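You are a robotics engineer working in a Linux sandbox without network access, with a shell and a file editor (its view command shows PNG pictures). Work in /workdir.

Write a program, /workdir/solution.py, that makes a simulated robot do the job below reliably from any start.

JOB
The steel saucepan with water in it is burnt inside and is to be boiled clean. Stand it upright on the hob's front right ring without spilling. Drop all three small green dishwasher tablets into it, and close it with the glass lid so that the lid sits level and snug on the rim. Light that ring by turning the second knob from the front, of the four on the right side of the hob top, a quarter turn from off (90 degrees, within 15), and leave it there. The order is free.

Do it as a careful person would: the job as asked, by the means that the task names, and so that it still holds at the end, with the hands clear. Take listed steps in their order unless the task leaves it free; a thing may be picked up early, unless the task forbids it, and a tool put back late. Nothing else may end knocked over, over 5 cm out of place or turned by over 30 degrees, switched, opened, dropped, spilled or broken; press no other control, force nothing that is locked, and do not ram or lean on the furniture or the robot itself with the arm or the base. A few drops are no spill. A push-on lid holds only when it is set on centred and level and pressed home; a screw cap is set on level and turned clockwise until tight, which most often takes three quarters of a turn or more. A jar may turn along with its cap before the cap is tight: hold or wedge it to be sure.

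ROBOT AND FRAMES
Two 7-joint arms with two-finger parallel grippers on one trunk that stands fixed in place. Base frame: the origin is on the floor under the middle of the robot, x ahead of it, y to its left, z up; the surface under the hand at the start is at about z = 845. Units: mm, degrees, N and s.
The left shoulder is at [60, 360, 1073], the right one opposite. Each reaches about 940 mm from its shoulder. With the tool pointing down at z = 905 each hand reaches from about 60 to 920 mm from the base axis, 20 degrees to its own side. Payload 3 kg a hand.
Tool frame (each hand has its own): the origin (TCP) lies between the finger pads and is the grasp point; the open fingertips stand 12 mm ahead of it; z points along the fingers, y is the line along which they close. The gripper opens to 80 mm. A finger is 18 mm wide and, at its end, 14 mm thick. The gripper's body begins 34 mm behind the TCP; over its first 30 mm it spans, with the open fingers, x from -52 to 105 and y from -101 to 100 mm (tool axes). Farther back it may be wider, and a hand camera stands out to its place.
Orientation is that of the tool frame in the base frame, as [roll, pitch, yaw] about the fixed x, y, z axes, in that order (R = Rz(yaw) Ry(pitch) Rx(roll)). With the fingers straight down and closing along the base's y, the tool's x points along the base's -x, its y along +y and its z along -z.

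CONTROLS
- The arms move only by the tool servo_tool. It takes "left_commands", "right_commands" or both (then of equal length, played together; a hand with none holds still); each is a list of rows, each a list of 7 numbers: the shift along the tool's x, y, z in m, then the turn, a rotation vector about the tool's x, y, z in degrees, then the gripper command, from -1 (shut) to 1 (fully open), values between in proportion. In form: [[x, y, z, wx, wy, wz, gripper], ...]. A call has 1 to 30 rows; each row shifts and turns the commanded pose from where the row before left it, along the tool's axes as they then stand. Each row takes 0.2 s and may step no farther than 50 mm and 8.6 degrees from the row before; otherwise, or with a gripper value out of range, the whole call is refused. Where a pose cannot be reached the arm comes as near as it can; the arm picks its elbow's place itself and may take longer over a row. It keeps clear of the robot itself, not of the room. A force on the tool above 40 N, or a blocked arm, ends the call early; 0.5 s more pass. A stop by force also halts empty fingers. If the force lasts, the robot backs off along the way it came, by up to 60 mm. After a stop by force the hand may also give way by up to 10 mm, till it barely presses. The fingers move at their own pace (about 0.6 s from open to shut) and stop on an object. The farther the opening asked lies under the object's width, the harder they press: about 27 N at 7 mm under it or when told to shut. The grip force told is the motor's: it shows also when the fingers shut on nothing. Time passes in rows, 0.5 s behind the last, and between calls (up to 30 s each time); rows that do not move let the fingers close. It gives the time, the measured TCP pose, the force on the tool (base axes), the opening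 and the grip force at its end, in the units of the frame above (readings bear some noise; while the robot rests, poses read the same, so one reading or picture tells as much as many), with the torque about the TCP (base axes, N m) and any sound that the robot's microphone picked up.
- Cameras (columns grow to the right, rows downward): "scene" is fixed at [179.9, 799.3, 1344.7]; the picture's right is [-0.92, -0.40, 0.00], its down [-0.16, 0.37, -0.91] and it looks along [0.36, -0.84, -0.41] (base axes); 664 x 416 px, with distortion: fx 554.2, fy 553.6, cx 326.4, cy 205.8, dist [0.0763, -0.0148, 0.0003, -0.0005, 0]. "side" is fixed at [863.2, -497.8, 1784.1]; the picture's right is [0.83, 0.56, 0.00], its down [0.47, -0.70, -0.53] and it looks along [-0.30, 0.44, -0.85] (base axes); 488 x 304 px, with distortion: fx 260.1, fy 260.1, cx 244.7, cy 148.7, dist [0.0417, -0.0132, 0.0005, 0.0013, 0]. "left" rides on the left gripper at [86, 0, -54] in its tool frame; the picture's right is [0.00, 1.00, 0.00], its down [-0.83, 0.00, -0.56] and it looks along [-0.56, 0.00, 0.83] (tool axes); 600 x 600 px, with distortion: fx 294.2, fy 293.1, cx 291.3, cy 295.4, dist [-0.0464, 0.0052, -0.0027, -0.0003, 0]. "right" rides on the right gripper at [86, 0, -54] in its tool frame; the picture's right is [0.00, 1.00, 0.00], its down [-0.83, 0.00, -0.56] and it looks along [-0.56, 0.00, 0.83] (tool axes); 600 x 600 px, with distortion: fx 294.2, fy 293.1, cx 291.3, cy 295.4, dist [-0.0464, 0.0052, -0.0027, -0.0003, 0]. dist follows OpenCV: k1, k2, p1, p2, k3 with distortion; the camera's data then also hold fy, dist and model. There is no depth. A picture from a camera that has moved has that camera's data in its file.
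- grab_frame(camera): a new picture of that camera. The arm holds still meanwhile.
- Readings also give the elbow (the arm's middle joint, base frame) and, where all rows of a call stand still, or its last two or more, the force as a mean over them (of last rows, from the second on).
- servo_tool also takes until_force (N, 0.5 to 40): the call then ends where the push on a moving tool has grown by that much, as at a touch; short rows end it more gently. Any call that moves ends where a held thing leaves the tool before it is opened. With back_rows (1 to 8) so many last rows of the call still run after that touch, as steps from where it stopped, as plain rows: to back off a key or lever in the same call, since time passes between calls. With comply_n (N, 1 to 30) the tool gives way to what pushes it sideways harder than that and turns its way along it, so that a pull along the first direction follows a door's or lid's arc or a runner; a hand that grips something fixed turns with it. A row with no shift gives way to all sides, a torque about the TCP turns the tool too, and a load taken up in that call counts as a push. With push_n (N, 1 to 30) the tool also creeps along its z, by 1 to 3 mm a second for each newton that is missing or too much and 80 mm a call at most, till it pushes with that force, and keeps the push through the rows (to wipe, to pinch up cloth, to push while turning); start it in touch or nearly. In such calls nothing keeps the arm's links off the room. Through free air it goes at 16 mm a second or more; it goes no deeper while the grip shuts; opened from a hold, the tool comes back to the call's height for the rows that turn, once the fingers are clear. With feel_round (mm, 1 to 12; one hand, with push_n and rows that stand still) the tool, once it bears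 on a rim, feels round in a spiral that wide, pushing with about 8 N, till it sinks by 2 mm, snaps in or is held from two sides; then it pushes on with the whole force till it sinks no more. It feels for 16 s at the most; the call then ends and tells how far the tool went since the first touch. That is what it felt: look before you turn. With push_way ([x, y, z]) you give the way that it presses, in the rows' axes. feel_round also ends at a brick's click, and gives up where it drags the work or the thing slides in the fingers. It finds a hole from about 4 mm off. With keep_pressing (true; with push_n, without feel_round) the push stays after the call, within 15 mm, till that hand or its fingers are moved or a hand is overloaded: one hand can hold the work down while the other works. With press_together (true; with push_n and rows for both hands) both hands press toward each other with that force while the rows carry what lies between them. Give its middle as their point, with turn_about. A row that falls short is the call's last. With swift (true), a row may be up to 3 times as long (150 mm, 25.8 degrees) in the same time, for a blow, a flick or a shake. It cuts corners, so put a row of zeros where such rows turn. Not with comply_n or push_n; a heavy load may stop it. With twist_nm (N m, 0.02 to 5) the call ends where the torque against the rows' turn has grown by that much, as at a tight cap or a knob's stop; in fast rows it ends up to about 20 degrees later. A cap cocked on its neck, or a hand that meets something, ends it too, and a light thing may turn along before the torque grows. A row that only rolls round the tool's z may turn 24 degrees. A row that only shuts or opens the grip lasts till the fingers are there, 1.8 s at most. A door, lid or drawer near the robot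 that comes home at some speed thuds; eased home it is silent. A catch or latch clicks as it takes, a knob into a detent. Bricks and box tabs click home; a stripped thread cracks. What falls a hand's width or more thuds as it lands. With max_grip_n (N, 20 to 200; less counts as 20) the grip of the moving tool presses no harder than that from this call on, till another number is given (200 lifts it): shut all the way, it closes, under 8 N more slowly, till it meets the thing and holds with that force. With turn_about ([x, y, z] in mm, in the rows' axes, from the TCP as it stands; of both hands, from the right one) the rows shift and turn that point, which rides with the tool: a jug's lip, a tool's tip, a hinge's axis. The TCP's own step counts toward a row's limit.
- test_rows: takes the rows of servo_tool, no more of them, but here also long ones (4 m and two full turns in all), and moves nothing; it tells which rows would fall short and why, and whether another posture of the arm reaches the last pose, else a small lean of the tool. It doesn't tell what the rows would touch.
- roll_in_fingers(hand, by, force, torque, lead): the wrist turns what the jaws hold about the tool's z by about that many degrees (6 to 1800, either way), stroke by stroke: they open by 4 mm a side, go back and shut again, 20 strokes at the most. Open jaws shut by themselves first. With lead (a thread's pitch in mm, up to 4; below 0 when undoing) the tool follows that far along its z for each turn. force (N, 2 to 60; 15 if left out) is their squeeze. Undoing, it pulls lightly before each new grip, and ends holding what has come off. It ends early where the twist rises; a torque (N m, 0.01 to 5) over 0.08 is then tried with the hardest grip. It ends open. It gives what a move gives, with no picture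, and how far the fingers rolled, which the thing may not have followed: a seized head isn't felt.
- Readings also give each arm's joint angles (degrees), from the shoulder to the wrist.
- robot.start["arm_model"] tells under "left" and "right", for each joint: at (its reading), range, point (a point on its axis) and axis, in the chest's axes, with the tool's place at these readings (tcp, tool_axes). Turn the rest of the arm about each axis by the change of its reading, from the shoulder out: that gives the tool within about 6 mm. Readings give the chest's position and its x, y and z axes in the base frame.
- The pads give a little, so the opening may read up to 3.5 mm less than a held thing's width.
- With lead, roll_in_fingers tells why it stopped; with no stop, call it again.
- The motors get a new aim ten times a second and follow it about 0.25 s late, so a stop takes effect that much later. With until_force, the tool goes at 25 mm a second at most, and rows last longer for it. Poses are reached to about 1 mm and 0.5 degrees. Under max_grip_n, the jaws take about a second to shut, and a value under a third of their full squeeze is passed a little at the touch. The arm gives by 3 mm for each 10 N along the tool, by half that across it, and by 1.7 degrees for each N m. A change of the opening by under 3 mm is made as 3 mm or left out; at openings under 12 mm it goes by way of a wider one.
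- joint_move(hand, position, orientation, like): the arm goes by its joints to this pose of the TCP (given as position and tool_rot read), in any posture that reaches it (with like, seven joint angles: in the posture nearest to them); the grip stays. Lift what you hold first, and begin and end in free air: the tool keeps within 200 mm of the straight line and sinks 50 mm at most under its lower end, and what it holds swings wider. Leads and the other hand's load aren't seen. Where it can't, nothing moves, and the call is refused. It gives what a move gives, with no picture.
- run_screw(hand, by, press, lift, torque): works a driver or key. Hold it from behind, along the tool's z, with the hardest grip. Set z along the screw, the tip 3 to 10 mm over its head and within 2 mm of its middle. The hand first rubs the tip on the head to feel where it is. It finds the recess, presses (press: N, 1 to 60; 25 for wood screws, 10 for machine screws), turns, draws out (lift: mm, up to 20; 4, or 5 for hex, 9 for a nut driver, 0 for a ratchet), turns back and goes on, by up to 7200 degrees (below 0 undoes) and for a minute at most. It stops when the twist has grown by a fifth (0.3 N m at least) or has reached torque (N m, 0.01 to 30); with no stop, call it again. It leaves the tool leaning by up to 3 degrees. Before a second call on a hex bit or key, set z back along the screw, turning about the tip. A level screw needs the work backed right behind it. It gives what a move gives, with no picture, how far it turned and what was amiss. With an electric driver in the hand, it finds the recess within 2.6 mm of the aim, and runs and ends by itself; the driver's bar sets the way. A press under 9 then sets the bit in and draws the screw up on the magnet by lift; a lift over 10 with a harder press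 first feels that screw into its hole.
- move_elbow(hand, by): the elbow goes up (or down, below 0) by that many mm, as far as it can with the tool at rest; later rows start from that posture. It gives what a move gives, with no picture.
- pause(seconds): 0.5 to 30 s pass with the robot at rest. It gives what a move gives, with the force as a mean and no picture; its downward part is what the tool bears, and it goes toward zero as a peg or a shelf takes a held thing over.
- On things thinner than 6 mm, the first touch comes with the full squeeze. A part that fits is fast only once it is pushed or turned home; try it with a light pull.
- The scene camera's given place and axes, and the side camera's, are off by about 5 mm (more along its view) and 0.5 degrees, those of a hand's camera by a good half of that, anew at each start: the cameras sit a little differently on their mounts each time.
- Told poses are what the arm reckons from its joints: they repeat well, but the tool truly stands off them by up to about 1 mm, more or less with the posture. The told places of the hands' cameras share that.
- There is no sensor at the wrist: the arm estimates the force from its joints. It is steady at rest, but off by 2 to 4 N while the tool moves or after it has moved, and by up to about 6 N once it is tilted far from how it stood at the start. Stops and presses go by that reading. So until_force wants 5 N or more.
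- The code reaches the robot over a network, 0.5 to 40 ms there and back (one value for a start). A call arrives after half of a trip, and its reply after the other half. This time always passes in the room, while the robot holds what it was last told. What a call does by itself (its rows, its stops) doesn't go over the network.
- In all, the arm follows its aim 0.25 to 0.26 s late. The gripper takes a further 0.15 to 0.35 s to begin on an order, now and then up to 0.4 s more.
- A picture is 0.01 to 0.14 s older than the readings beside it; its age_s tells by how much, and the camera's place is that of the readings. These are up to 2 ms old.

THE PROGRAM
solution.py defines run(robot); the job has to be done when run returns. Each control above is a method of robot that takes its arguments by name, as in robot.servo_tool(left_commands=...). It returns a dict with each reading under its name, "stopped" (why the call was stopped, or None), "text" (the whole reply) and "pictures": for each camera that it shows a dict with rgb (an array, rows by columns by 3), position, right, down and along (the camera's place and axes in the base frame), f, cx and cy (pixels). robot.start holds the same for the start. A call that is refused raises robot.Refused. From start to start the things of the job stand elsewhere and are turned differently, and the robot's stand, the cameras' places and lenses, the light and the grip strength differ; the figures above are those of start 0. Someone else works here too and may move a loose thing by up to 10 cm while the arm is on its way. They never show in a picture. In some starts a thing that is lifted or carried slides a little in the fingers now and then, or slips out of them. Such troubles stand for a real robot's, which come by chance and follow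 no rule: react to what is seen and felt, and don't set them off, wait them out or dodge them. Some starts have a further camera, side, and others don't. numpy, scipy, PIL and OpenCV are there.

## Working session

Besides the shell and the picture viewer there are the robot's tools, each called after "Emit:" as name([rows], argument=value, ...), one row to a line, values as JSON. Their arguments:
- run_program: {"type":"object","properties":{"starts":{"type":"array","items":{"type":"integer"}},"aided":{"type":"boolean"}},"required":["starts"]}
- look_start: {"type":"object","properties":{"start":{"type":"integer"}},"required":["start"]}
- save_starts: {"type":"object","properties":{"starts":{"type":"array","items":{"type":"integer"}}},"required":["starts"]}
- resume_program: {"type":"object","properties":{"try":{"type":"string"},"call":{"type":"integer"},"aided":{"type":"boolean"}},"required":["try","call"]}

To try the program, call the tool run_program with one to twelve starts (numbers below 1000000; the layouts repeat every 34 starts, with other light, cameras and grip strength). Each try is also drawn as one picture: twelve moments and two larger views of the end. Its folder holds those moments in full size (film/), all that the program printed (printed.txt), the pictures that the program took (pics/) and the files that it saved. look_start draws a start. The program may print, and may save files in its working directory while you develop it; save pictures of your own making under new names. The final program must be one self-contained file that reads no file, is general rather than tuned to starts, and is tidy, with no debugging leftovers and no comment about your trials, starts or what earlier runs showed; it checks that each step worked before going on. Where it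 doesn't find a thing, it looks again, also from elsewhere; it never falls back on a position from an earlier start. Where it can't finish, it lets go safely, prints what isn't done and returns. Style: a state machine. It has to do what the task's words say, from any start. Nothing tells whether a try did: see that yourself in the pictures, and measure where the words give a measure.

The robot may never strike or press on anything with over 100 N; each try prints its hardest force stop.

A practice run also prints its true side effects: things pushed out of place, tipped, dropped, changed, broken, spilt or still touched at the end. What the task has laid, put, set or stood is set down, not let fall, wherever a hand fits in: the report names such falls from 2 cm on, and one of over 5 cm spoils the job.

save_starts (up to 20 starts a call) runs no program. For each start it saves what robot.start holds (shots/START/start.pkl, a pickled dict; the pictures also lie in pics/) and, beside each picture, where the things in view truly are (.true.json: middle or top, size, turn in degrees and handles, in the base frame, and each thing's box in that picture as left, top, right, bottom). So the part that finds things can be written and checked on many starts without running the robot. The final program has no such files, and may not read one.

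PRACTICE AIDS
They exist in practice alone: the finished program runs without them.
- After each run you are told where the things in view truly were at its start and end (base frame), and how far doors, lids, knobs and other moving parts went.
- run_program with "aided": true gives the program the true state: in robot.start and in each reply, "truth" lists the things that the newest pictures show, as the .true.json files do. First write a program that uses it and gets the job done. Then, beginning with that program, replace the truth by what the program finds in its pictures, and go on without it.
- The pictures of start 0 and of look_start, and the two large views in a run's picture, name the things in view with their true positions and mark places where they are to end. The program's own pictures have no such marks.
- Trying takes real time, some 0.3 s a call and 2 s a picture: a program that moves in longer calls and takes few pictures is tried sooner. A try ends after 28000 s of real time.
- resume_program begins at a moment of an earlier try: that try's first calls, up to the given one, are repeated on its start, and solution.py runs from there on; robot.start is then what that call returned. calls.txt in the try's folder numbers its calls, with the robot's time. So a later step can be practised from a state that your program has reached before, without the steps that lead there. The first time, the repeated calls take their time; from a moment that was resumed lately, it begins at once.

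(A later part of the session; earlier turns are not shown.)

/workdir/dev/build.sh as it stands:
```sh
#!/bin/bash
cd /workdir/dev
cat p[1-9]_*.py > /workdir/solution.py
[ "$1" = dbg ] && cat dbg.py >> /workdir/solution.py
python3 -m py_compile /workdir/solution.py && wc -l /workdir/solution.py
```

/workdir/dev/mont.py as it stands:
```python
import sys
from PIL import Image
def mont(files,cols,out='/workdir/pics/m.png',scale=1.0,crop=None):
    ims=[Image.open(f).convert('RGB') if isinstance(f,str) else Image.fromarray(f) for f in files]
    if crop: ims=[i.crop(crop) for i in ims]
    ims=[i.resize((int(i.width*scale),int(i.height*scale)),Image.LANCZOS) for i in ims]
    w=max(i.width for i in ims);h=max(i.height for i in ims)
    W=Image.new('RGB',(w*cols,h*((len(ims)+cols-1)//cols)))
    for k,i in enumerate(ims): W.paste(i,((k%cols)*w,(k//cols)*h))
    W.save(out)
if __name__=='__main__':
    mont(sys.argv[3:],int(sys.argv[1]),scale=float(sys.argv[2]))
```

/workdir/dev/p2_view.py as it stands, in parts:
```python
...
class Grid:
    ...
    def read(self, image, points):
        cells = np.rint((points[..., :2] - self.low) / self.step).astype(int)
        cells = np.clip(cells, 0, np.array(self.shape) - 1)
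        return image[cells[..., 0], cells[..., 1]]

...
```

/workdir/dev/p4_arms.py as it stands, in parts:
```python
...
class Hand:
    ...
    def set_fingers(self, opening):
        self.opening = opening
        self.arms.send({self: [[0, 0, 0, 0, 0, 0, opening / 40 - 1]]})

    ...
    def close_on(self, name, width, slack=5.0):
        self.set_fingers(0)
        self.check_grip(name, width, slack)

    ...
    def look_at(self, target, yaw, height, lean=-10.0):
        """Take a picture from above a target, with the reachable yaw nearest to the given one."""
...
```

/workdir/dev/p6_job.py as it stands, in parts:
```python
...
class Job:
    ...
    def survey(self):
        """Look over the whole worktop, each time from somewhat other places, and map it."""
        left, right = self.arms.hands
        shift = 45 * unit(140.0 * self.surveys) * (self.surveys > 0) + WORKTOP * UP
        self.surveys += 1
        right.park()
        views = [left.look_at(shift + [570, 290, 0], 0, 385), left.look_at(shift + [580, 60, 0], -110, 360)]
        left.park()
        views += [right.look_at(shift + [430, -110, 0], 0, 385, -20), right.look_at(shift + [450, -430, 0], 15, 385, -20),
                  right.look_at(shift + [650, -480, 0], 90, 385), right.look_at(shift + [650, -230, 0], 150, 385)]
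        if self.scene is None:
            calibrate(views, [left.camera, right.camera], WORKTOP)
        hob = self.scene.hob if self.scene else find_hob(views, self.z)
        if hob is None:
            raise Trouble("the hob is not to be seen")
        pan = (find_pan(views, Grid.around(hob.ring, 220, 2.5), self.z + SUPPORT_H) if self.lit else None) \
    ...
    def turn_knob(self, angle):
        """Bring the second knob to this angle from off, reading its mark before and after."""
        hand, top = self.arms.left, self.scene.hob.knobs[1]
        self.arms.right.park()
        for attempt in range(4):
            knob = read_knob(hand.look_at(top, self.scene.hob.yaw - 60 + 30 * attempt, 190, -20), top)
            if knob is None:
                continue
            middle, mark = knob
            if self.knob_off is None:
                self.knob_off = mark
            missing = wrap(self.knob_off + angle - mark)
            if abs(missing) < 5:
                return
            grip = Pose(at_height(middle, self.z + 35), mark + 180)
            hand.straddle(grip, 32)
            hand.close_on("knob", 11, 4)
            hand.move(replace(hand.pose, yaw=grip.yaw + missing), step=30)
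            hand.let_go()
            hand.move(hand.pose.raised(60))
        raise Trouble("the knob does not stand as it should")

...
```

```bash
cd /workdir && for s in 5 1 9 21; do sed -n '/== turn_knob/,/== carry_pan/p' runs/014_start$s/log.txt | cut -c1-330; done; grep -B1 -A1 "^ *6[0-9]" runs/014_start5/calls.txt | head -20 | cut -c1-200
```

```text
== turn_knob 107.0
  55 r n8 t109.7 [440.8, -550.4, 1172.0] [179.7, -0.1, 180.0] F [0.0, 1.5, -1.2] gap 79.9 ez 1395 
  56 l n13 t113.6 [705.3, 121.8, 989.1] [-180.0, -20.1, 121.2] F [-0.1, 1.6, 0.8] gap 79.9 ez 1239 
  57 pic left
     read_knob (array([676.6, 173.8, 878. ]), np.float64(86.5924301147461))
  58 l n9 t116.2 [676.1, 173.8, 924.3] [-179.9, 0.1, 86.7] F [-0.6, 0.9, -0.9] gap 31.6 ez 1289 
  59 l n5 t118.5 [676.7, 173.7, 879.6] [-179.9, 0.1, 86.8] F [-0.6, 1.6, 1.5] gap 31.6 ez 1271 
  60 l n1 t119.5 [673.8, 173.6, 879.2] [-179.8, 0.0, 86.9] F [-0.1, 1.3, 0.0] gap 11.1 ez 1272 stopped in row 1 (left hand): the force on the tool passed its limit at 40 N (the readings are from after the stop); the commanded pose is now the measured one
  61 l n18 t123.6 [674.1, 173.9, 879.2] [-180.0, -0.2, 176.8] F [0.2, 2.9, 1.4] gap 11.1 ez 1293 
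  62 l n1 t124.7 [674.1, 173.9, 879.2] [-180.0, -0.2, 176.8] F [0.2, 1.9, 0.2] gap 30.9 ez 1293 
  63 l n2 t125.6 [674.7, 173.3, 938.6] [-180.0, -0.2, 176.8] F [-0.2, 1.7, -0.6] gap 30.9 ez 1316 
  64 l n9 t127.9 [719.1, 130.1, 988.3] [-179.7, -20.4, 135.9] F [-0.5, 0.5, -0.2] gap 79.9 ez 1213 
  65 pic left
     read_knob (array([676.1, 174. , 878. ]), np.float64(176.75047779083252))
== carry_pan 127.9
== turn_knob 121.3
  64 r n6 t123.6 [439.8, -550.5, 1172.0] [179.9, 0.0, 179.9] F [0.7, 0.8, 1.3] gap 80.2 ez 1392 
  65 l n15 t127.9 [684.5, 11.4, 988.2] [-179.9, -20.0, 104.1] F [-1.5, 2.5, 0.3] gap 80.2 ez 1224 
  66 pic left
     read_knob (array([672.6,  75. , 878. ]), np.float64(86.34041595458984))
  67 l n7 t130.7 [672.1, 75.5, 925.1] [179.9, 0.1, 86.5] F [0.1, -0.1, -0.6] gap 32.3 ez 1298 
  68 l n5 t133.1 [672.3, 74.7, 880.7] [179.9, 0.1, 86.5] F [2.0, 1.0, -0.1] gap 32.3 ez 1281 
  69 l n1 t134.2 [673.5, 74.7, 880.8] [180.0, 0.2, 86.9] F [4.6, 0.5, -0.5] gap 11.0 ez 1280 
  70 l n18 t138.3 [673.1, 74.4, 880.5] [-179.9, -0.1, 176.4] F [-0.7, -0.6, 0.5] gap 11.0 ez 1285 
  71 l n1 t139.5 [673.1, 74.4, 880.5] [-179.9, 0.0, 176.4] F [0.1, -0.1, 0.4] gap 31.2 ez 1285 
  72 l n2 t140.4 [673.3, 74.8, 940.4] [-179.8, 0.0, 176.4] F [-0.2, 1.7, -2.9] gap 31.2 ez 1306 
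  73 l n13 t143.5 [683.3, 11.4, 988.1] [179.9, -20.1, 103.8] F [-2.7, 1.0, 0.1] gap 80.2 ez 1227 
  74 pic left
     read_knob (array([672.1,  75.6, 878. ]), np.float64(176.8449368476868))
== carry_pan 143.5
== turn_knob 124.9
  67 r n14 t128.8 [440.4, -550.3, 1173.1] [-179.9, -0.1, 179.8] F [-0.8, 0.4, -0.5] gap 79.5 ez 1395 
  68 l n14 t132.2 [703.1, 70.1, 988.0] [-180.0, -20.1, 120.1] F [-2.1, 1.1, 2.7] gap 80.1 ez 1226 
  69 pic left
     read_knob (array([676. , 123.1, 878. ]), np.float64(86.20774841308594))
  70 l n9 t134.7 [676.3, 123.2, 925.9] [179.9, 0.0, 86.2] F [-0.3, 0.9, 1.2] gap 31.9 ez 1309 
  71 l n5 t137.1 [677.0, 123.4, 879.4] [180.0, 0.0, 86.2] F [1.1, 2.3, 3.1] gap 31.9 ez 1291 
  72 l n1 t138.4 [674.4, 124.0, 879.8] [-180.0, -0.1, 86.9] F [-4.8, 3.2, 3.9] gap 10.9 ez 1293 
  73 l n18 t142.6 [674.6, 124.0, 879.9] [-180.0, -0.1, 176.0] F [-5.6, 4.0, 4.0] gap 10.9 ez 1296 
  74 l n1 t144.2 [674.5, 124.1, 879.8] [-180.0, -0.1, 176.0] F [1.3, 2.0, 1.6] gap 31.1 ez 1296 
  75 l n2 t145.1 [676.1, 123.7, 938.3] [-180.0, -0.2, 176.0] F [0.9, 0.5, 0.3] gap 31.1 ez 1316 
  76 l n11 t147.9 [702.9, 70.1, 989.2] [-180.0, -20.0, 120.0] F [0.3, 2.2, 1.3] gap 80.1 ez 1227 
  77 pic left
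     read_knob (array([675.6, 123.9, 878. ]), np.float64(175.79946184158328))
== carry_pan 147.9
== turn_knob 98.8
  53 r n20 t104.1 [440.1, -549.4, 1172.5] [-180.0, 0.0, 179.8] F [0.4, 0.4, -1.2] gap 79.9 ez 1395 
  54 l n14 t107.4 [722.4, 62.1, 988.2] [179.9, -20.1, 89.1] F [-2.0, 0.6, 1.5] gap 79.9 ez 1240 
  55 pic left
     read_knob (array([725. , 123.6, 878. ]), np.float64(87.28197479248047))
  56 l n6 t109.3 [725.1, 123.5, 925.9] [180.0, 0.0, 87.2] F [-0.9, 1.0, 1.6] gap 32.1 ez 1275 
  57 l n5 t111.6 [725.1, 123.7, 879.6] [180.0, 0.0, 87.2] F [-0.1, 1.0, 1.9] gap 32.1 ez 1258 
  58 l n1 t112.7 [724.1, 123.6, 879.3] [-179.9, 0.0, 87.2] F [-2.7, 2.2, 1.2] gap 11.1 ez 1258 
  59 l n18 t116.8 [724.6, 124.0, 879.4] [-180.0, 0.2, 177.5] F [-1.9, 0.3, 3.0] gap 11.1 ez 1263 
  60 l n1 t118.0 [724.6, 124.0, 879.4] [-180.0, 0.1, 177.5] F [-0.1, -1.0, 2.0] gap 31.1 ez 1263 
  61 l n2 t118.9 [725.0, 124.0, 939.0] [-180.0, 0.2, 177.5] F [0.1, 0.7, 0.4] gap 31.1 ez 1284 
  62 l n15 t122.4 [721.6, 61.8, 988.4] [-179.9, -19.9, 89.1] F [-1.6, 2.0, 2.8] gap 79.7 ez 1240 
  63 pic left
     read_knob (array([726., 123., 878.]), np.float64(177.26314210891724))
== carry_pan 122.4
59 118.5 s servo_tool
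60 119.5 s servo_tool
61 123.6 s servo_tool
62 124.7 s servo_tool
63 125.6 s servo_tool
64 127.9 s servo_tool
65 128.0 s grab_frame
66 131.9 s servo_tool
67 135.0 s servo_tool
68 135.1 s grab_frame
69 137.2 s servo_tool
70 139.4 s servo_tool
```

```bash
cd /workdir/dev && cat > ed.py <<'E'
def sub(p,a,b):
    p='/workdir/dev/'+p; s=open(p).read(); assert s.count(a)==1,(p,a,s.count(a)); open(p,'w').write(s.replace(a,b))
def cut(p,a,b,new):
    p='/workdir/dev/'+p; s=open(p).read(); i=s.index(a); j=s.index(b,i); open(p,'w').write(s[:i]+new+s[j:])
E
python3 - <<'E'
from ed import *
sub('p6_job.py','''        views = [left.look_at(shift + [570, 290, 0], 0, 385), left.look_at(shift + [580, 60, 0], -110, 360)]
''','''        views = [left.look_at(shift + [570, 290, 0], 0, 385), left.look_at(shift + [540, 20, 0], 45, 330, -20),
                 left.look_at(shift + [580, 60, 0], -125, 360)]
''')
sub('p6_job.py','''            hand.close_on("knob", 11, 4)
''','''            hand.set_fingers(15)
            hand.close_on("knob", 11, 4)
''')
E
./build.sh dbg
```

```text
1265 /workdir/solution.py
```

Emit:
run_program(starts=[4,6,7,8,10,11,13,15])

```text
start 4: the program ran to its end; ended at 233 s after 108 calls; force stops 0; side effects: none; picture: runs/015_start4/film.png
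truly, at the start (base frame, mm): saucepan middle [650.0, -383.0, 894.0], turned -90.0 degrees; front right ring top [643.0, 247.0, 893.0], turned -90.0 degrees; dishwasher tablet middle [558.0, -77.0, 852.0], turned 78.0 degrees; dishwasher tablet middle [477.0, -192.0, 852.0], turned 24.0 degrees; dishwasher tablet middle [473.0, -301.0, 852.0], turned -159.0 degrees; saucepan lid middle [700.0, -71.0, 894.0], turned -90.0 degrees; front right hob knob middle [724.0, 74.0, 864.0], turned to 0.0 degrees (shut 0.0, open 160.0); medium burner cap middle [643.0, 247.0, 878.0], turned -90.0 degrees; front left hob knob middle [643.0, 74.0, 864.0], turned to 0.0 degrees (shut 0.0, open 160.0); pan support middle [762.0, 248.0, 871.0], turned -90.0 degrees; back left hob knob middle [804.0, 74.0, 864.0], turned to 0.0 degrees (shut 0.0, open 160.0); steel trivet middle [701.0, -71.0, 855.0], turned -90.0 degrees; small burner cap middle [884.0, 251.0, 878.0], turned -90.0 degrees; back right hob knob middle [884.0, 74.0, 864.0], turned to 0.0 degrees (shut 0.0, open 160.0); kettle lid middle [954.0, -284.0, 982.0], turned 110.0 degrees
truly, at the end (base frame, mm): saucepan middle [591.0, 177.0, 942.0], turned -125.0 degrees; front right ring top [643.0, 247.0, 893.0], turned -90.0 degrees; dishwasher tablet middle [625.0, 220.0, 905.0], turned -28.0 degrees; dishwasher tablet middle [678.0, 242.0, 905.0], turned -98.0 degrees; dishwasher tablet middle [617.0, 292.0, 905.0], turned 122.0 degrees; saucepan lid middle [640.0, 245.0, 1009.0], turned -90.0 degrees; front right hob knob middle [724.0, 74.0, 864.0], turned to 88.4 degrees (shut 0.0, open 160.0); large burner cap middle [641.0, 477.0, 878.0], turned -90.0 degrees; mug middle [690.0, -660.0, 892.0], turned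 -120.0 degrees
truly, parts that move: front right hob knob turns from 0 (shut) to 160 (open) degrees: 0 at the start, 0 to 88.4 on the way, 88.4 at the end; front left hob knob turns from 0 (shut) to 160 (open) degrees: 0 at the start, 0 to 0 on the way, 0 at the end; back left hob knob turns from 0 (shut) to 160 (open) degrees: 0 at the start, 0 to 0 on the way, 0 at the end; back right hob knob turns from 0 (shut) to 160 (open) degrees: 0 at the start, 0 to 0 on the way, 0 at the end; top drawer slides from 0 (shut) to 475 (open) mm: 0 at the start, 0 to 0 on the way, 0 at the end; second drawer slides from 0 (shut) to 475 (open) mm: 0 at the start, 0 to 0 on the way, 0 at the end; third drawer slides from 0 (shut) to 475 (open) mm: 0 at the start, 0 to 0 on the way, 0 at the end; ignition button slides from 0 (shut) to 3 (open) mm: -0 at the start, -0 to -0 on the way, -0 at the end
The job is done.

start 6: the program ran to its end; ended at 231 s after 109 calls; force stops 0; side effects: none; picture: runs/015_start6/film.png
truly, at the start (base frame, mm): saucepan middle [545.0, -378.0, 894.0], turned -41.0 degrees; front right ring top [643.0, 247.0, 893.0], turned -90.0 degrees; dishwasher tablet middle [517.0, -28.0, 852.0], turned -16.0 degrees; dishwasher tablet middle [558.0, -151.0, 852.0], turned 54.0 degrees; dishwasher tablet middle [484.0, -168.0, 852.0], turned 78.0 degrees; saucepan lid middle [700.0, -71.0, 894.0], turned -90.0 degrees; front right hob knob middle [724.0, 74.0, 864.0], turned to 0.0 degrees (shut 0.0, open 160.0); front left hob knob middle [643.0, 74.0, 864.0], turned to 0.0 degrees (shut 0.0, open 160.0); medium burner cap middle [643.0, 247.0, 878.0], turned -90.0 degrees; steel trivet middle [701.0, -71.0, 855.0],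 turned -90.0 degrees; back left hob knob middle [804.0, 74.0, 864.0], turned to 0.0 degrees (shut 0.0, open 160.0); pan support middle [762.0, 248.0, 871.0], turned -90.0 degrees; back right hob knob middle [884.0, 74.0, 864.0], turned to 0.0 degrees (shut 0.0, open 160.0)
truly, at the end (base frame, mm): saucepan middle [592.0, 180.0, 942.0], turned -125.0 degrees; front right ring top [643.0, 247.0, 893.0], turned -90.0 degrees; dishwasher tablet middle [634.0, 206.0, 905.0], turned -44.0 degrees; dishwasher tablet middle [695.0, 245.0, 905.0], turned 41.0 degrees; dishwasher tablet middle [639.0, 256.0, 905.0], turned -74.0 degrees; saucepan lid middle [641.0, 248.0, 1009.0], turned -90.0 degrees; front right hob knob middle [724.0, 74.0, 864.0], turned to 88.9 degrees (shut 0.0, open 160.0); large burner cap middle [641.0, 477.0, 878.0], turned -90.0 degrees; mug middle [690.0, -660.0, 892.0], turned -120.0 degrees; pan support middle [762.0, 475.0, 871.0], turned -90.0 degrees
truly, parts that move: front right hob knob turns from 0 (shut) to 160 (open) degrees: 0 at the start, 0 to 88.9 on the way, 88.9 at the end; front left hob knob turns from 0 (shut) to 160 (open) degrees: 0 at the start, 0 to 0 on the way, 0 at the end; back left hob knob turns from 0 (shut) to 160 (open) degrees: 0 at the start, 0 to 0 on the way, 0 at the end; back right hob knob turns from 0 (shut) to 160 (open) degrees: 0 at the start, 0 to 0 on the way, 0 at the end; oven temperature dial turns from 0 (shut) to 260 (open) degrees: 0 at the start, 0 to 0 on the way, 0 at the end; top drawer slides from 0 (shut) to 475 (open) mm: 0 at the start, 0 to 0 on the way, 0 at the end; second drawer slides from 0 (shut) to 475 (open) mm: 0 at the start, 0 to 0 on the way, 0 at the end; ignition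 button slides from 0 (shut) to 3 (open) mm: -0 at the start, -0 to -0 on the way, -0 at the end
The job is done.

start 7: the program ran to its end; ended at 550 s after 252 calls; force stops 0; side effects: none; picture: runs/015_start7/film.png
truly, at the start (base frame, mm): saucepan middle [600.0, -283.0, 894.0], turned -90.0 degrees; front right ring top [593.0, 347.0, 893.0], turned -90.0 degrees; dishwasher tablet middle [473.0, 0.0, 852.0], turned 122.0 degrees; dishwasher tablet middle [448.0, -194.0, 852.0], turned -14.0 degrees; dishwasher tablet middle [397.0, -123.0, 852.0], turned -86.0 degrees; saucepan lid middle [650.0, 29.0, 894.0], turned -90.0 degrees; front right hob knob middle [674.0, 174.0, 864.0], turned to 0.0 degrees (shut 0.0, open 160.0); medium burner cap middle [593.0, 347.0, 878.0], turned -90.0 degrees; kettle lid middle [904.0, -185.0, 982.0], turned 110.0 degrees; front left hob knob middle [593.0, 174.0, 864.0], turned to 0.0 degrees (shut 0.0, open 160.0); mug middle [640.0, -560.0, 892.0], turned -120.0 degrees; stove kettle middle [910.0, -200.0, 957.0], turned 110.0 degrees; pan support middle [712.0, 348.0, 871.0], turned -90.0 degrees
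truly, at the end (base frame, mm): saucepan middle [608.0, -282.0, 894.0], turned -88.0 degrees; front right ring top [593.0, 347.0, 893.0], turned -90.0 degrees; dishwasher tablet middle [591.0, -257.0, 857.0], turned 175.0 degrees; dishwasher tablet middle [568.0, -247.0, 863.0], turned 48.0 degrees; dishwasher tablet middle [625.0, -259.0, 857.0], turned -70.0 degrees; saucepan lid middle [656.0, 33.0, 894.0], turned -84.0 degrees; front right hob knob middle [674.0, 174.0, 864.0], turned to 89.4 degrees (shut 0.0, open 160.0); large burner cap middle [591.0, 577.0, 878.0], turned -90.0 degrees; mug middle [640.0, -560.0, 892.0], turned -120.0 degrees; medium burner cap middle [593.0, 347.0, 878.0], turned -90.0 degrees; cereal bowl middle [650.0, -730.0, 879.0], turned -90.0 degrees; pan support middle [712.0, 574.0, 871.0], turned -90.0 degrees; oven timer dial middle [419.0, 617.0, 756.0], turned to 0.0 degrees (shut 0.0, open 270.0); oven mode dial middle [419.0, 453.0, 756.0], turned to 0.0 degrees (shut 0.0, open 200.0)
truly, parts that move: front right hob knob turns from 0 (shut) to 160 (open) degrees: 0 at the start, 0 to 89.4 on the way, 89.4 at the end; front left hob knob turns from 0 (shut) to 160 (open) degrees: 0 at the start, 0 to 0 on the way, 0 at the end; back left hob knob turns from 0 (shut) to 160 (open) degrees: 0 at the start, 0 to 0 on the way, 0 at the end; back right hob knob turns from 0 (shut) to 160 (open) degrees: 0 at the start, 0 to 0 on the way, 0 at the end; oven timer dial turns from 0 (shut) to 270 (open) degrees: 0 at the start, 0 to 0 on the way, 0 at the end; oven mode dial turns from 0 (shut) to 200 (open) degrees: 0 at the start, 0 to 0 on the way, 0 at the end; oven temperature dial turns from 0 (shut) to 260 (open) degrees: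 0 at the start, 0 to 0 on the way, 0 at the end; top drawer slides from 0 (shut) to 475 (open) mm: 0 at the start, 0 to 0 on the way, 0 at the end
carry_pan: stopped in row 8 (right hand): the held thing left the tool; the commanded pose is now the measured one
place_lid: the lid or the rim under it does not show
place_lid: the lid or the rim under it does not show
carry_pan: the right hand cannot look at [575. 347. 978.]
place_lid: the lid or the rim under it does not show
place_lid: the lid does not come to bear on the rim
place_lid: the lid or the rim under it does not show
Not done: lid on

start 8: the program ran to its end; ended at 134 s after 76 calls; force stops 0; side effects: none; picture: runs/015_start8/film.png
truly, at the start (base frame, mm): saucepan middle [591.0, -260.0, 894.0], turned 172.0 degrees; front right ring top [643.0, 297.0, 893.0], turned -90.0 degrees; dishwasher tablet middle [495.0, 31.0, 852.0], turned 42.0 degrees; dishwasher tablet middle [551.0, -96.0, 852.0], turned 60.0 degrees; dishwasher tablet middle [475.0, -85.0, 852.0], turned 50.0 degrees; saucepan lid middle [700.0, -21.0, 894.0], turned -90.0 degrees; front right hob knob middle [724.0, 124.0, 864.0], turned to 0.0 degrees (shut 0.0, open 160.0); front left hob knob middle [643.0, 124.0, 864.0], turned to 0.0 degrees (shut 0.0, open 160.0); medium burner cap middle [643.0, 297.0, 878.0], turned -90.0 degrees; pan support middle [762.0, 298.0, 871.0], turned -90.0 degrees; steel trivet middle [701.0, -21.0, 855.0], turned -90.0 degrees; back left hob knob middle [804.0, 124.0, 864.0], turned to 0.0 degrees (shut 0.0, open 160.0)
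truly, at the end (base frame, mm): saucepan middle [591.0, -260.0, 894.0], turned 172.0 degrees; front right ring top [643.0, 297.0, 893.0], turned -90.0 degrees; dishwasher tablet middle [495.0, 31.0, 852.0], turned 42.0 degrees; dishwasher tablet middle [551.0, -96.0, 852.0], turned 60.0 degrees; dishwasher tablet middle [475.0, -85.0, 852.0], turned 50.0 degrees; saucepan lid middle [700.0, -21.0, 894.0], turned -90.0 degrees; front right hob knob middle [724.0, 124.0, 864.0], turned to 0.0 degrees (shut 0.0, open 160.0); large burner cap middle [641.0, 527.0, 878.0], turned -90.0 degrees; mug middle [690.0, -610.0, 892.0], turned -120.0 degrees; oven timer dial middle [469.0, 567.0, 756.0], turned to 0.0 degrees (shut 0.0, open 270.0); medium burner cap middle [643.0, 297.0, 878.0], turned -90.0 degrees; pan support middle [762.0, 525.0, 871.0], turned -90.0 degrees
truly, parts that move: front right hob knob turns from 0 (shut) to 160 (open) degrees: 0 at the start, 0 to 0 on the way, 0 at the end; front left hob knob turns from 0 (shut) to 160 (open) degrees: 0 at the start, 0 to 0 on the way, 0 at the end; back left hob knob turns from 0 (shut) to 160 (open) degrees: 0 at the start, 0 to 0 on the way, 0 at the end; oven temperature dial turns from 0 (shut) to 260 (open) degrees: 0 at the start, 0 to 0 on the way, 0 at the end; back right hob knob turns from 0 (shut) to 160 (open) degrees: 0 at the start, 0 to 0 on the way, 0 at the end; oven timer dial turns from 0 (shut) to 270 (open) degrees: 0 at the start, 0 to 0 on the way, 0 at the end; oven mode dial turns from 0 (shut) to 200 (open) degrees: 0 at the start, 0 to 0 on the way, 0 at the end
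Not done: three tablets in the pan, pan on the ring, ring lit, lid on

start 10: the program ran to its end; ended at 211 s after 98 calls; force stops 0; side effects: none; picture: runs/015_start10/film.png
truly, at the start (base frame, mm): saucepan middle [500.0, -342.0, 894.0], turned -98.0 degrees; front right ring top [643.0, 347.0, 893.0], turned -90.0 degrees; dishwasher tablet middle [550.0, 33.0, 852.0], turned 73.0 degrees; dishwasher tablet middle [472.0, 238.0, 852.0], turned 86.0 degrees; dishwasher tablet middle [653.0, -259.0, 852.0], turned 161.0 degrees; saucepan lid middle [700.0, 29.0, 894.0], turned -90.0 degrees; front right hob knob middle [724.0, 174.0, 864.0], turned to 0.0 degrees (shut 0.0, open 160.0); front left hob knob middle [643.0, 174.0, 864.0], turned to 0.0 degrees (shut 0.0, open 160.0); medium burner cap middle [643.0, 347.0, 878.0], turned -90.0 degrees; steel trivet middle [701.0, 29.0, 855.0], turned -90.0 degrees; back left hob knob middle [804.0, 174.0, 864.0], turned to 0.0 degrees (shut 0.0, open 160.0); pan support middle [762.0, 348.0, 871.0], turned -90.0 degrees
truly, at the end (base frame, mm): saucepan middle [593.0, 278.0, 942.0], turned -125.0 degrees; front right ring top [643.0, 347.0, 893.0], turned -90.0 degrees; dishwasher tablet middle [677.0, 342.0, 905.0], turned 88.0 degrees; dishwasher tablet middle [623.0, 316.0, 905.0], turned -37.0 degrees; dishwasher tablet middle [639.0, 366.0, 905.0], turned 157.0 degrees; saucepan lid middle [642.0, 345.0, 1009.0], turned -90.0 degrees; front right hob knob middle [724.0, 174.0, 864.0], turned to 89.5 degrees (shut 0.0, open 160.0); large burner cap middle [641.0, 577.0, 878.0], turned -90.0 degrees; mug middle [690.0, -560.0, 892.0], turned -120.0 degrees; medium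 burner cap middle [643.0, 347.0, 878.0], turned -90.0 degrees; cereal bowl middle [700.0, -730.0, 879.0], turned -90.0 degrees; pan support middle [762.0, 574.0, 871.0], turned -90.0 degrees
truly, parts that move: front right hob knob turns from 0 (shut) to 160 (open) degrees: 0 at the start, 0 to 89.5 on the way, 89.5 at the end; front left hob knob turns from 0 (shut) to 160 (open) degrees: 0 at the start, 0 to 0 on the way, 0 at the end; back left hob knob turns from 0 (shut) to 160 (open) degrees: 0 at the start, 0 to 0 on the way, 0 at the end; back right hob knob turns from 0 (shut) to 160 (open) degrees: 0 at the start, 0 to 0 on the way, 0 at the end; top drawer slides from 0 (shut) to 475 (open) mm: 0 at the start, 0 to 0 on the way, 0 at the end; oven door turns from 0 (shut) to 88 (open) degrees: -0 at the start, -0 to -0 on the way, -0 at the end; second drawer slides from 0 (shut) to 475 (open) mm: 0 at the start, 0 to 0 on the way, 0 at the end; ignition button slides from 0 (shut) to 3 (open) mm: -0 at the start, -0 to -0 on the way, -0 at the end
The job is done.

start 11: the program ran to its end; ended at 205 s after 98 calls; force stops 0; side effects: none; picture: runs/015_start11/film.png
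truly, at the start (base frame, mm): saucepan middle [600.0, -383.0, 894.0], turned -90.0 degrees; front right ring top [593.0, 247.0, 893.0], turned -90.0 degrees; dishwasher tablet middle [427.0, -138.0, 852.0], turned -31.0 degrees; dishwasher tablet middle [447.0, -284.0, 852.0], turned 165.0 degrees; dishwasher tablet middle [384.0, -353.0, 852.0], turned -76.0 degrees; saucepan lid middle [650.0, -71.0, 894.0], turned -90.0 degrees; front right hob knob middle [674.0, 74.0, 864.0], turned to 0.0 degrees (shut 0.0, open 160.0); front left hob knob middle [593.0, 74.0, 864.0], turned to 0.0 degrees (shut 0.0, open 160.0); medium burner cap middle [593.0, 247.0, 878.0], turned -90.0 degrees
truly, at the end (base frame, mm): saucepan middle [544.0, 180.0, 942.0], turned -124.0 degrees; front right ring top [593.0, 247.0, 893.0], turned -90.0 degrees; dishwasher tablet middle [568.0, 218.0, 905.0], turned -32.0 degrees; dishwasher tablet middle [569.0, 289.0, 905.0], turned 128.0 degrees; dishwasher tablet middle [623.0, 246.0, 905.0], turned -92.0 degrees; saucepan lid middle [590.0, 249.0, 1009.0], turned -88.0 degrees; front right hob knob middle [674.0, 74.0, 864.0], turned to 89.5 degrees (shut 0.0, open 160.0); large burner cap middle [591.0, 477.0, 878.0], turned -90.0 degrees; mug middle [640.0, -660.0, 892.0], turned -120.0 degrees; pan support middle [712.0, 475.0, 871.0], turned -90.0 degrees; medium burner cap middle [593.0, 247.0, 878.0], turned -90.0 degrees
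truly, parts that move: front right hob knob turns from 0 (shut) to 160 (open) degrees: 0 at the start, 0 to 89.5 on the way, 89.5 at the end; front left hob knob turns from 0 (shut) to 160 (open) degrees: 0 at the start, 0 to 0 on the way, 0 at the end; back left hob knob turns from 0 (shut) to 160 (open) degrees: 0 at the start, 0 to 0 on the way, 0 at the end; back right hob knob turns from 0 (shut) to 160 (open) degrees: 0 at the start, 0 to 0 on the way, 0 at the end; ignition button slides from 0 (shut) to 3 (open) mm: -0 at the start, -0 to -0 on the way, -0 at the end
The job is done.

start 13: the program ran to its end; ended at 234 s after 109 calls; force stops 0; side effects: none; picture: runs/015_start13/film.png
truly, at the start (base frame, mm): saucepan middle [558.0, -405.0, 894.0], turned -178.0 degrees; front right ring top [643.0, 247.0, 893.0], turned -90.0 degrees; dishwasher tablet middle [429.0, -209.0, 852.0], turned -60.0 degrees; dishwasher tablet middle [479.0, 23.0, 852.0], turned -124.0 degrees; dishwasher tablet middle [589.0, -216.0, 852.0], turned 24.0 degrees; saucepan lid middle [700.0, -71.0, 894.0], turned -90.0 degrees; front right hob knob middle [724.0, 74.0, 864.0], turned to 0.0 degrees (shut 0.0, open 160.0); front left hob knob middle [643.0, 74.0, 864.0], turned to 0.0 degrees (shut 0.0, open 160.0); medium burner cap middle [643.0, 247.0, 878.0], turned -90.0 degrees; pan support middle [762.0, 248.0, 871.0], turned -90.0 degrees; steel trivet middle [701.0, -71.0, 855.0], turned -90.0 degrees; back left hob knob middle [804.0, 74.0, 864.0], turned to 0.0 degrees (shut 0.0, open 160.0); mug middle [690.0, -660.0, 892.0], turned -120.0 degrees; top drawer middle [608.0, -460.0, 737.0], slid to 0.0 (shut 0.0, open 475.0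); oven temperature dial middle [469.0, 286.0, 756.0], turned to 0.0 degrees (shut 0.0, open 260.0)
truly, at the end (base frame, mm): saucepan middle [593.0, 165.0, 942.0], turned -124.0 degrees; front right ring top [643.0, 247.0, 893.0], turned -90.0 degrees; dishwasher tablet middle [690.0, 241.0, 905.0], turned -105.0 degrees; dishwasher tablet middle [630.0, 217.0, 905.0], turned -120.0 degrees; dishwasher tablet middle [633.0, 284.0, 905.0], turned -162.0 degrees; saucepan lid middle [640.0, 233.0, 1009.0], turned -90.0 degrees; front right hob knob middle [724.0, 74.0, 864.0], turned to 88.7 degrees (shut 0.0, open 160.0); large burner cap middle [641.0, 477.0, 878.0], turned -90.0 degrees; mug middle [690.0, -660.0, 892.0], turned -120.0 degrees; pan support middle [762.0, 475.0, 871.0], turned -90.0 degrees
truly, parts that move: front right hob knob turns from 0 (shut) to 160 (open) degrees: 0 at the start, 0 to 88.7 on the way, 88.7 at the end; front left hob knob turns from 0 (shut) to 160 (open) degrees: 0 at the start, 0 to 0 on the way, 0 at the end; back left hob knob turns from 0 (shut) to 160 (open) degrees: 0 at the start, 0 to 0 on the way, 0 at the end; top drawer slides from 0 (shut) to 475 (open) mm: 0 at the start, 0 to 0 on the way, 0 at the end; oven temperature dial turns from 0 (shut) to 260 (open) degrees: 0 at the start, 0 to 0 on the way, 0 at the end; oven mode dial turns from 0 (shut) to 200 (open) degrees: 0 at the start, 0 to 0 on the way, 0 at the end; back right hob knob turns from 0 (shut) to 160 (open) degrees: 0 at the start, 0 to 0 on the way, 0 at the end; second drawer slides from 0 (shut) to 475 (open) mm: 0 at the start, 0 to 0 on the way, 0 at the end
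The job is done.

start 15: the program ran to its end; ended at 275 s after 122 calls; force stops 0; side effects: none; picture: runs/015_start15/film.png
truly, at the start (base frame, mm): saucepan middle [532.0, -369.0, 894.0], turned 76.0 degrees; front right ring top [593.0, 247.0, 893.0], turned -90.0 degrees; dishwasher tablet middle [466.0, -94.0, 852.0], turned -63.0 degrees; dishwasher tablet middle [327.0, -204.0, 852.0], turned 42.0 degrees; dishwasher tablet middle [329.0, -284.0, 852.0], turned -17.0 degrees; saucepan lid middle [650.0, -71.0, 894.0], turned -90.0 degrees; front right hob knob middle [674.0, 74.0, 864.0], turned to 0.0 degrees (shut 0.0, open 160.0); front left hob knob middle [593.0, 74.0, 864.0], turned to 0.0 degrees (shut 0.0, open 160.0); medium burner cap middle [593.0, 247.0, 878.0], turned -90.0 degrees; back left hob knob middle [754.0, 74.0, 864.0], turned to 0.0 degrees (shut 0.0, open 160.0); pan support middle [712.0, 248.0, 871.0], turned -90.0 degrees; back right hob knob middle [834.0, 74.0, 864.0], turned to 0.0 degrees (shut 0.0, open 160.0); small burner cap middle [834.0, 251.0, 878.0], turned -90.0 degrees; steel trivet middle [651.0, -71.0, 855.0], turned -90.0 degrees; ignition button middle [900.0, 74.0, 859.0], slid to -0.0 (shut 0.0, open 3.0); tablet tub middle [815.0, -90.0, 855.0], turned -90.0 degrees
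truly, at the end (base frame, mm): saucepan middle [540.0, 179.0, 942.0], turned -125.0 degrees; front right ring top [593.0, 247.0, 893.0], turned -90.0 degrees; dishwasher tablet middle [571.0, 239.0, 905.0], turned 148.0 degrees; dishwasher tablet middle [638.0, 263.0, 905.0], turned 83.0 degrees; dishwasher tablet middle [591.0, 296.0, 905.0], turned -160.0 degrees; saucepan lid middle [589.0, 246.0, 1009.0], turned -90.0 degrees; front right hob knob middle [674.0, 74.0, 864.0], turned to 89.2 degrees (shut 0.0, open 160.0); mug middle [640.0, -660.0, 892.0], turned -120.0 degrees; pan support middle [712.0, 475.0, 871.0], turned -90.0 degrees; oven timer dial middle [419.0, 517.0, 756.0], turned to 0.0 degrees (shut 0.0, open 270.0); medium burner cap middle [593.0, 247.0, 878.0], turned -90.0 degrees
truly, parts that move: front right hob knob turns from 0 (shut) to 160 (open) degrees: 0 at the start, 0 to 89.2 on the way, 89.2 at the end; front left hob knob turns from 0 (shut) to 160 (open) degrees: 0 at the start, 0 to 0 on the way, 0 at the end; back left hob knob turns from 0 (shut) to 160 (open) degrees: 0 at the start, 0 to 0 on the way, 0 at the end; back right hob knob turns from 0 (shut) to 160 (open) degrees: 0 at the start, 0 to 0 on the way, 0 at the end; ignition button slides from 0 (shut) to 3 (open) mm: -0 at the start, -0 to -0 on the way, -0 at the end; oven timer dial turns from 0 (shut) to 270 (open) degrees: 0 at the start, 0 to 0 on the way, 0 at the end; oven temperature dial turns from 0 (shut) to 260 (open) degrees: 0 at the start, 0 to 0 on the way, 0 at the end; top drawer slides from 0 (shut) to 475 (open) mm: 0 at the start, 0 to 0 on the way, 0 at the end
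The job is done.
```

```bash
cd /workdir; grep -n "^==\|TROUBLE\|find_pan\|find_rim" runs/015_start7/log.txt | sed -n '12,70p' | cut -c1-130 | tr '\n' ';' | cut -c1-2600; echo; awk '/== carry_pan/{c++} c==1' runs/015_start7/log.txt | head -36 | cut -c1-190; echo ---8; grep -v "^  [0-9]" runs/015_start8/log.txt | cut -c1-200 | sed -n '1,24p'
```

```text
78:== check_tablets 112.8;79:== look_at_pan 112.8;82:     find_rim [ 601.9 -199.5  938. ] [87.99, 0.92];85:== light_ring 114.4;86:== turn_knob 114.4;101:== carry_pan 136.3;103:== look_at_pan 139.6;106:     find_rim [ 601.  -198.5  938. ] [88.16, 0.78];118:   TROUBLE stopped in row 8 (right hand): the held thing left the tool; the commanded pose is now the measured one;119:== recover 160.3;120:== free_hands 160.3;127:== survey 168.8;144:     find_pan Pan(rim=array([554.5, 338. , 986. ]), yaw=np.float64(107.0));148:== check_pan 197.8;152:     find_rim [591.  355.2 986. ] [88.74, 0.4];153:== fetch_lid 211.3;160:== place_lid 220.2;164:     find_rim None;165:   TROUBLE the lid or the rim under it does not show;166:== recover 223.3;167:== free_hands 223.3;172:== survey 236.5;188:     find_pan Pan(rim=array([569.5, 315.5, 986. ]), yaw=np.float64(-34.5));192:== check_pan 261.4;196:     find_rim [588.6 332.1 986. ] [87.4, 0.53];197:== fetch_lid 274.2;204:== place_lid 283.2;208:     find_rim None;209:   TROUBLE the lid or the rim under it does not show;210:== recover 286.2;211:== free_hands 286.2;216:== survey 299.0;232:     find_pan Pan(rim=array([574.5, 343. , 986. ]), yaw=np.float64(106.5));236:== check_pan 324.8;240:     find_rim [594.9 279.7 986. ] [89.37, 0.42];241:== carry_pan 342.3;243:== look_at_pan 345.5;244:   TROUBLE the right hand cannot look at [575. 347. 978.];245:   TROUBLE the right hand cannot look at [575. 347.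 978.];246:== recover 345.5;247:== free_hands 345.5;248:== survey 345.5;264:     find_pan Pan(rim=array([552. , 325.5, 986. ]), yaw=np.float64(106.5));268:== check_pan 371.7;272:     find_rim [580.6 339.9 986. ] [86.8, 0.51];273:== fetch_lid 386.7;280:== place_lid 396.4;284:     find_rim None;285:   TROUBLE the lid or the rim under it does not show;286:== recover 400.7;287:== free_hands 400.7;293:== survey 416.2;309:     find_pan Pan(rim=array([577., 323., 986.]), yaw=np.float64(-30.5));313:== check_pan 441.2;317:     find_rim [593.7 335.2 986. ] [87.59, 0.5];318:== fetch_lid 454.8;325:== place_lid 465.2;329:     find_rim [605.3 346.7 986. ] [88.91, 0.37];332:   TROUBLE the lid does not come to bear on the rim;

== carry_pan 136.3
  67 l n13 t139.6 [439.4, 550.0, 1172.4] [-179.8, -0.1, 179.9] F [0.3, 1.1, 0.7] gap 79.6 ez 1394 
== look_at_pan 139.6
  68 r n12 t142.5 [601.2, -246.4, 1154.5] [180.0, -10.0, -90.3] F [-2.9, -1.4, 1.2] gap 79.6 ez 1389 
  69 pic right
     find_rim [ 601.  -198.5  938. ] [88.16, 0.78]
     Pan(rim=array([ 601. , -198.5,  938. ]), yaw=np.float64(-90.5))
  70 r n6 t144.6 [599.4, -388.9, 972.9] [179.8, 0.1, -90.6] F [-1.4, 0.2, 2.7] gap 55.7 ez 1379 
  71 r n5 t146.9 [599.5, -387.6, 927.5] [179.8, 0.0, -90.6] F [-2.0, -2.1, 1.1] gap 55.7 ez 1369 
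  72 l n17 t151.0 [601.9, -117.6, 967.2] [-179.8, 19.9, 179.5] F [0.2, -0.3, 1.4] gap 39.7 ez 1296 
  73 l n5 t153.5 [602.0, -117.7, 921.6] [-179.8, 19.9, 179.4] F [-0.7, -0.1, 1.2] gap 39.7 ez 1279 
  74 l n1 t154.8 [601.0, -118.2, 921.6] [-179.3, 20.0, 179.0] F [-3.7, 0.8, 1.7] gap 5.3 ez 1280 
  75 r n1 t156.7 [598.7, -387.8, 928.1] [179.8, 0.0, -90.6] F [-0.8, 0.0, 2.6] gap 23.8 ez 1369 
  76 l n5 t158.2 [602.6, -117.7, 940.2] [-179.2, 19.9, 179.0] F [-1.3, -3.7, -3.6] gap 5.3 ez 1287 
  76 r n5 t158.2 [599.9, -387.3, 946.3] [179.8, 0.0, -90.6] F [-1.4, 3.1, -6.2] gap 23.8 ez 1374 
  77 l n30 t160.3 [603.6, -95.9, 1023.5] [179.5, 20.1, 178.1] F [0.4, -0.8, -7.7] gap 16.1 ez 1322 stopped in row 8 (right hand): the held thing left the tool; the commanded pose is now the 
  77 r n30 t160.3 [595.2, -367.2, 1030.0] [-180.0, 0.1, -91.7] F [-3.7, -1.1, 2.2] gap 0.0 ez 1388 stopped in row 8 (right hand): the held thing left the tool; the commanded pose is now the 
   TROUBLE stopped in row 8 (right hand): the held thing left the tool; the commanded pose is now the measured one
== recover 160.3
== free_hands 160.3
  78 l n7 t162.3 [601.2, -117.5, 946.2] [-179.7, 19.9, 179.5] F [-0.4, 0.8, -5.2] gap 6.7 ez 1291 
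  79 l n9 t164.3 [602.2, -117.1, 926.6] [-179.1, 20.0, 179.6] F [-0.6, 0.4, -2.2] gap 4.9 ez 1284 stopped in row 8 (left hand): the force on the tool changed by as much as was asked; the com
  80 l n1 t165.4 [602.5, -117.5, 926.4] [-179.9, 19.8, 179.3] F [-0.4, 0.4, 1.7] gap 25.1 ez 1282 
  81 r n1 t166.6 [595.3, -367.4, 1029.6] [179.9, 0.1, -91.7] F [-4.7, -0.5, 1.9] gap 19.9 ez 1388 
  82 l n4 t167.9 [602.6, -116.9, 1079.9] [-179.9, 19.8, 179.3] F [0.7, 0.3, 0.2] gap 25.1 ez 1325 
  83 r n2 t168.8 [595.1, -367.3, 1079.9] [179.9, 0.1, -91.7] F [-4.7, 0.9, 0.0] gap 19.9 ez 1392 
== survey 168.8
  84 r n12 t171.8 [440.1, -550.5, 1173.4] [179.8, -0.1, 180.0] F [-3.0, -0.5, 0.0] gap 19.9 ez 1394 
  85 l n10 t174.3 [543.1, 318.5, 1162.0] [-179.8, -10.0, -179.9] F [0.3, 0.3, 1.1] gap 80.0 ez 1397 
  86 pic left
  87 l n7 t177.0 [550.0, 93.5, 1094.7] [179.8, -20.0, -135.0] F [0.1, 0.4, 0.9] gap 80.0 ez 1380 
  88 pic left
  89 l n23 t182.9 [538.5, 79.4, 1136.9] [180.0, -9.8, 55.1] F [-0.2, -0.5, 2.1] gap 80.0 ez 1391 
  90 pic left
  91 l n17 t186.9 [440.1, 549.5, 1173.0] [-179.9, 0.0, -179.9] F [-0.3, 0.5, 2.4] gap 80.0 ez 1393 
  92 r n11 t190.4 [458.3, -81.0, 1149.9] [179.9, -19.9, -180.0] F [-3.0, 0.0, 3.5] gap 79.8 ez 1392 
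---8
== survey 0.0
     calibrate None
     find_hob Hob(ring=array([434.5,  -2. , 893. ]), knobs=array([[540.5, -99. , 878. ],
       [621. , -96.2, 878. ],
       [701.4, -93.4, 878. ],
       [781.9, -90.6, 878. ]]), yaw=np.float64(2.0))
     find_pan Pan(rim=array([ 672.5, -272.5,  938. ]), yaw=np.float64(171.5))
     find_lid [700.7 -19.6 877. ]
     count_in_pan 0
     [Tablet(top=array([494.5,  30. , 859. ]), yaw=135.0), Tablet(top=array([473.4, -85.6, 859. ]), yaw=139.3987045288086), Tablet(top=array([550. , -95.3, 859. ]), yaw=149.7435646057129)] [array([ 0.
== fetch_tablet 24.1
     plan_tablet_grasp None
     plan_tablet_grasp None
== fetch_tablet 58.9
     plan_tablet_grasp None
     plan_tablet_grasp None
== fetch_tablet 61.5
     plan_tablet_grasp None
     plan_tablet_grasp None
== fetch_tablet 64.0
     plan_tablet_grasp None
     plan_tablet_grasp None
== fetch_tablet 66.8
     plan_tablet_grasp None
```

```bash
cd /workdir && grep -E "find_hob" runs/015_start*/log.txt | cut -c1-90; sed -n '/== carry_pan/,/== fetch_lid/p' runs/015_start13/log.txt | cut -c1-130; grep -h -A1 "== turn_knob" runs/015_start*/log.txt >/dev/null; grep -m1 read_knob runs/015_start*/log.txt | cut -c1-90
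```

```text
runs/015_start10/log.txt:     find_hob Hob(ring=array([638.5, 344.5, 893. ]), knobs=array(
runs/015_start11/log.txt:     find_hob Hob(ring=array([592. , 248.5, 893. ]), knobs=array(
runs/015_start13/log.txt:     find_hob Hob(ring=array([640. , 236.5, 893. ]), knobs=array(
runs/015_start15/log.txt:     find_hob Hob(ring=array([590.5, 250. , 893. ]), knobs=array(
runs/015_start4/log.txt:     find_hob Hob(ring=array([640., 247., 893.]), knobs=array([[64
runs/015_start6/log.txt:     find_hob Hob(ring=array([640. , 248.5, 893. ]), knobs=array([
runs/015_start7/log.txt:     find_hob Hob(ring=array([592., 343., 893.]), knobs=array([[59
runs/015_start8/log.txt:     find_hob Hob(ring=array([434.5,  -2. , 893. ]), knobs=array([
== carry_pan 162.4
  78 l n15 t166.0 [439.4, 550.6, 1174.1] [180.0, 0.2, -179.8] F [0.4, 0.1, 0.2] gap 80.0 ez 1393 
== look_at_pan 166.0
  79 r n8 t168.2 [533.2, -355.2, 1154.0] [179.9, -10.2, -119.2] F [0.6, -0.3, -0.3] gap 79.6 ez 1399 
  80 pic right
     find_rim [ 555.8 -314.7  938. ] [88.56, 0.87]
     Pan(rim=array([ 555.8, -314.7,  938. ]), yaw=np.float64(-119.5))
  81 r n6 t170.4 [461.6, -480.0, 972.9] [179.9, 0.2, -119.4] F [-1.1, 1.3, -1.2] gap 55.5 ez 1399 
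  82 r n5 t172.7 [462.7, -479.8, 928.4] [179.9, 0.2, -119.4] F [-0.7, 0.1, -0.4] gap 55.5 ez 1397 
  83 l n20 t178.0 [596.7, -242.9, 966.9] [-180.0, 20.0, 150.5] F [-0.1, -0.1, 0.6] gap 40.0 ez 1235 
  84 l n5 t180.3 [595.3, -244.0, 921.8] [-179.9, 19.9, 150.5] F [-0.5, 1.5, -0.8] gap 40.0 ez 1218 
  85 l n1 t182.4 [595.5, -244.3, 921.9] [-179.3, 19.9, 150.5] F [0.6, 4.1, 0.3] gap 5.0 ez 1218 
  86 r n1 t184.0 [462.6, -479.0, 927.7] [179.9, 0.1, -119.4] F [-0.3, -0.9, -1.6] gap 23.6 ez 1397 
  87 l n5 t185.5 [595.0, -245.1, 940.9] [-179.1, 19.9, 150.4] F [-1.5, -1.2, -4.5] gap 5.1 ez 1226 
  87 r n5 t185.5 [462.4, -480.0, 948.3] [179.9, 0.2, -119.3] F [0.6, -1.3, -5.6] gap 23.6 ez 1399 
  88 l n30 t192.0 [655.0, 120.0, 1023.3] [-179.2, 19.9, 147.5] F [-2.7, -1.6, -3.6] gap 5.0 ez 1366 
  88 r n30 t192.0 [510.0, -107.6, 1028.3] [179.6, -0.2, -122.8] F [2.3, 1.6, -5.7] gap 23.6 ez 1392 
  89 l n14 t195.3 [684.5, 303.5, 996.6] [-179.3, 19.7, 145.8] F [-2.8, -3.2, -3.7] gap 5.0 ez 1364 
  89 r n14 t195.3 [533.4, 79.9, 1001.2] [179.8, 0.0, -124.3] F [1.5, 0.8, -2.8] gap 23.6 ez 1336 
  90 l n10 t197.7 [685.3, 302.9, 970.6] [-179.0, 19.7, 146.0] F [-2.3, -1.7, -2.0] gap 5.0 ez 1357 stopped in row 9 (right hand): 
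  90 r n10 t197.7 [534.5, 79.1, 976.6] [179.8, 0.0, -124.2] F [2.6, 3.2, -2.6] gap 23.6 ez 1330 stopped in row 9 (right hand): the
  91 l n1 t199.7 [685.7, 302.7, 970.7] [-178.9, 19.7, 145.9] F [-0.1, 0.1, 0.0] gap 39.0 ez 1357 
  92 r n1 t200.8 [534.8, 78.4, 976.9] [179.8, 0.0, -124.2] F [-0.1, 0.7, 1.0] gap 55.7 ez 1330 
  93 l n3 t201.9 [686.5, 304.6, 1081.4] [-180.0, 19.7, 146.0] F [-0.1, -0.4, 0.2] gap 39.0 ez 1379 
  93 r n3 t201.9 [534.5, 78.2, 1086.5] [179.7, 0.0, -124.2] F [-0.9, 2.0, 0.6] gap 55.7 ez 1350 
== check_pan 201.9
  94 r n14 t205.2 [439.1, -550.3, 1174.1] [180.0, 0.0, -180.0] F [-2.0, 0.6, -0.5] gap 55.7 ez 1394 
  95 l n8 t208.1 [655.9, 177.1, 1120.7] [180.0, -20.1, 104.8] F [0.4, 0.1, -1.5] gap 80.0 ez 1337 
  96 pic left
     find_rim [638.9 234.1 986. ] [89.0, 0.92]
== fetch_lid 208.1
runs/015_start10/log.txt:     read_knob (array([725. , 173.2, 878. ]), np.float64(86.36840
runs/015_start11/log.txt:     read_knob (array([674.4,  73.6, 878. ]), np.float64(86.34797
runs/015_start13/log.txt:     read_knob (array([723. ,  74.2, 878. ]), np.float64(85.73409
runs/015_start15/log.txt:     read_knob (array([674.9,  73.1, 878. ]), np.float64(86.29327
runs/015_start4/log.txt:     read_knob (array([725.2,  72.6, 878. ]), np.float64(85.270477
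runs/015_start6/log.txt:     read_knob (array([725.8,  73.8, 878. ]), np.float64(85.746688
runs/015_start7/log.txt:     read_knob (array([675.5, 173.2, 878. ]), np.float64(86.386795
```

```bash
cd /workdir/dev && ls ../runs/015_start7/film; ls ../runs/015_start8/pics/*.png | head -12; python3 mont.py 4 0.7 $(ls ../runs/015_start8/pics/*.png | sed -n '5,11p') $(ls ../runs/015_start7/pics/*_left.png | sed -n '7p')
```

```text
00_0s.png
01_27s.png
02_76s.png
03_101s.png
04_131s.png
05_155s.png
06_198s.png
07_234s.png
08_295s.png
09_383s.png
10_458s.png
11_550s.png
../runs/015_start8/pics/000_left.png
../runs/015_start8/pics/000_right.png
../runs/015_start8/pics/000_scene.png
../runs/015_start8/pics/000_side.png
../runs/015_start8/pics/003_left.png
../runs/015_start8/pics/006_left.png
../runs/015_start8/pics/009_left.png
../runs/015_start8/pics/013_right.png
../runs/015_start8/pics/015_right.png
../runs/015_start8/pics/017_right.png
../runs/015_start8/pics/020_right.png
../runs/015_start8/pics/023_right.png
```

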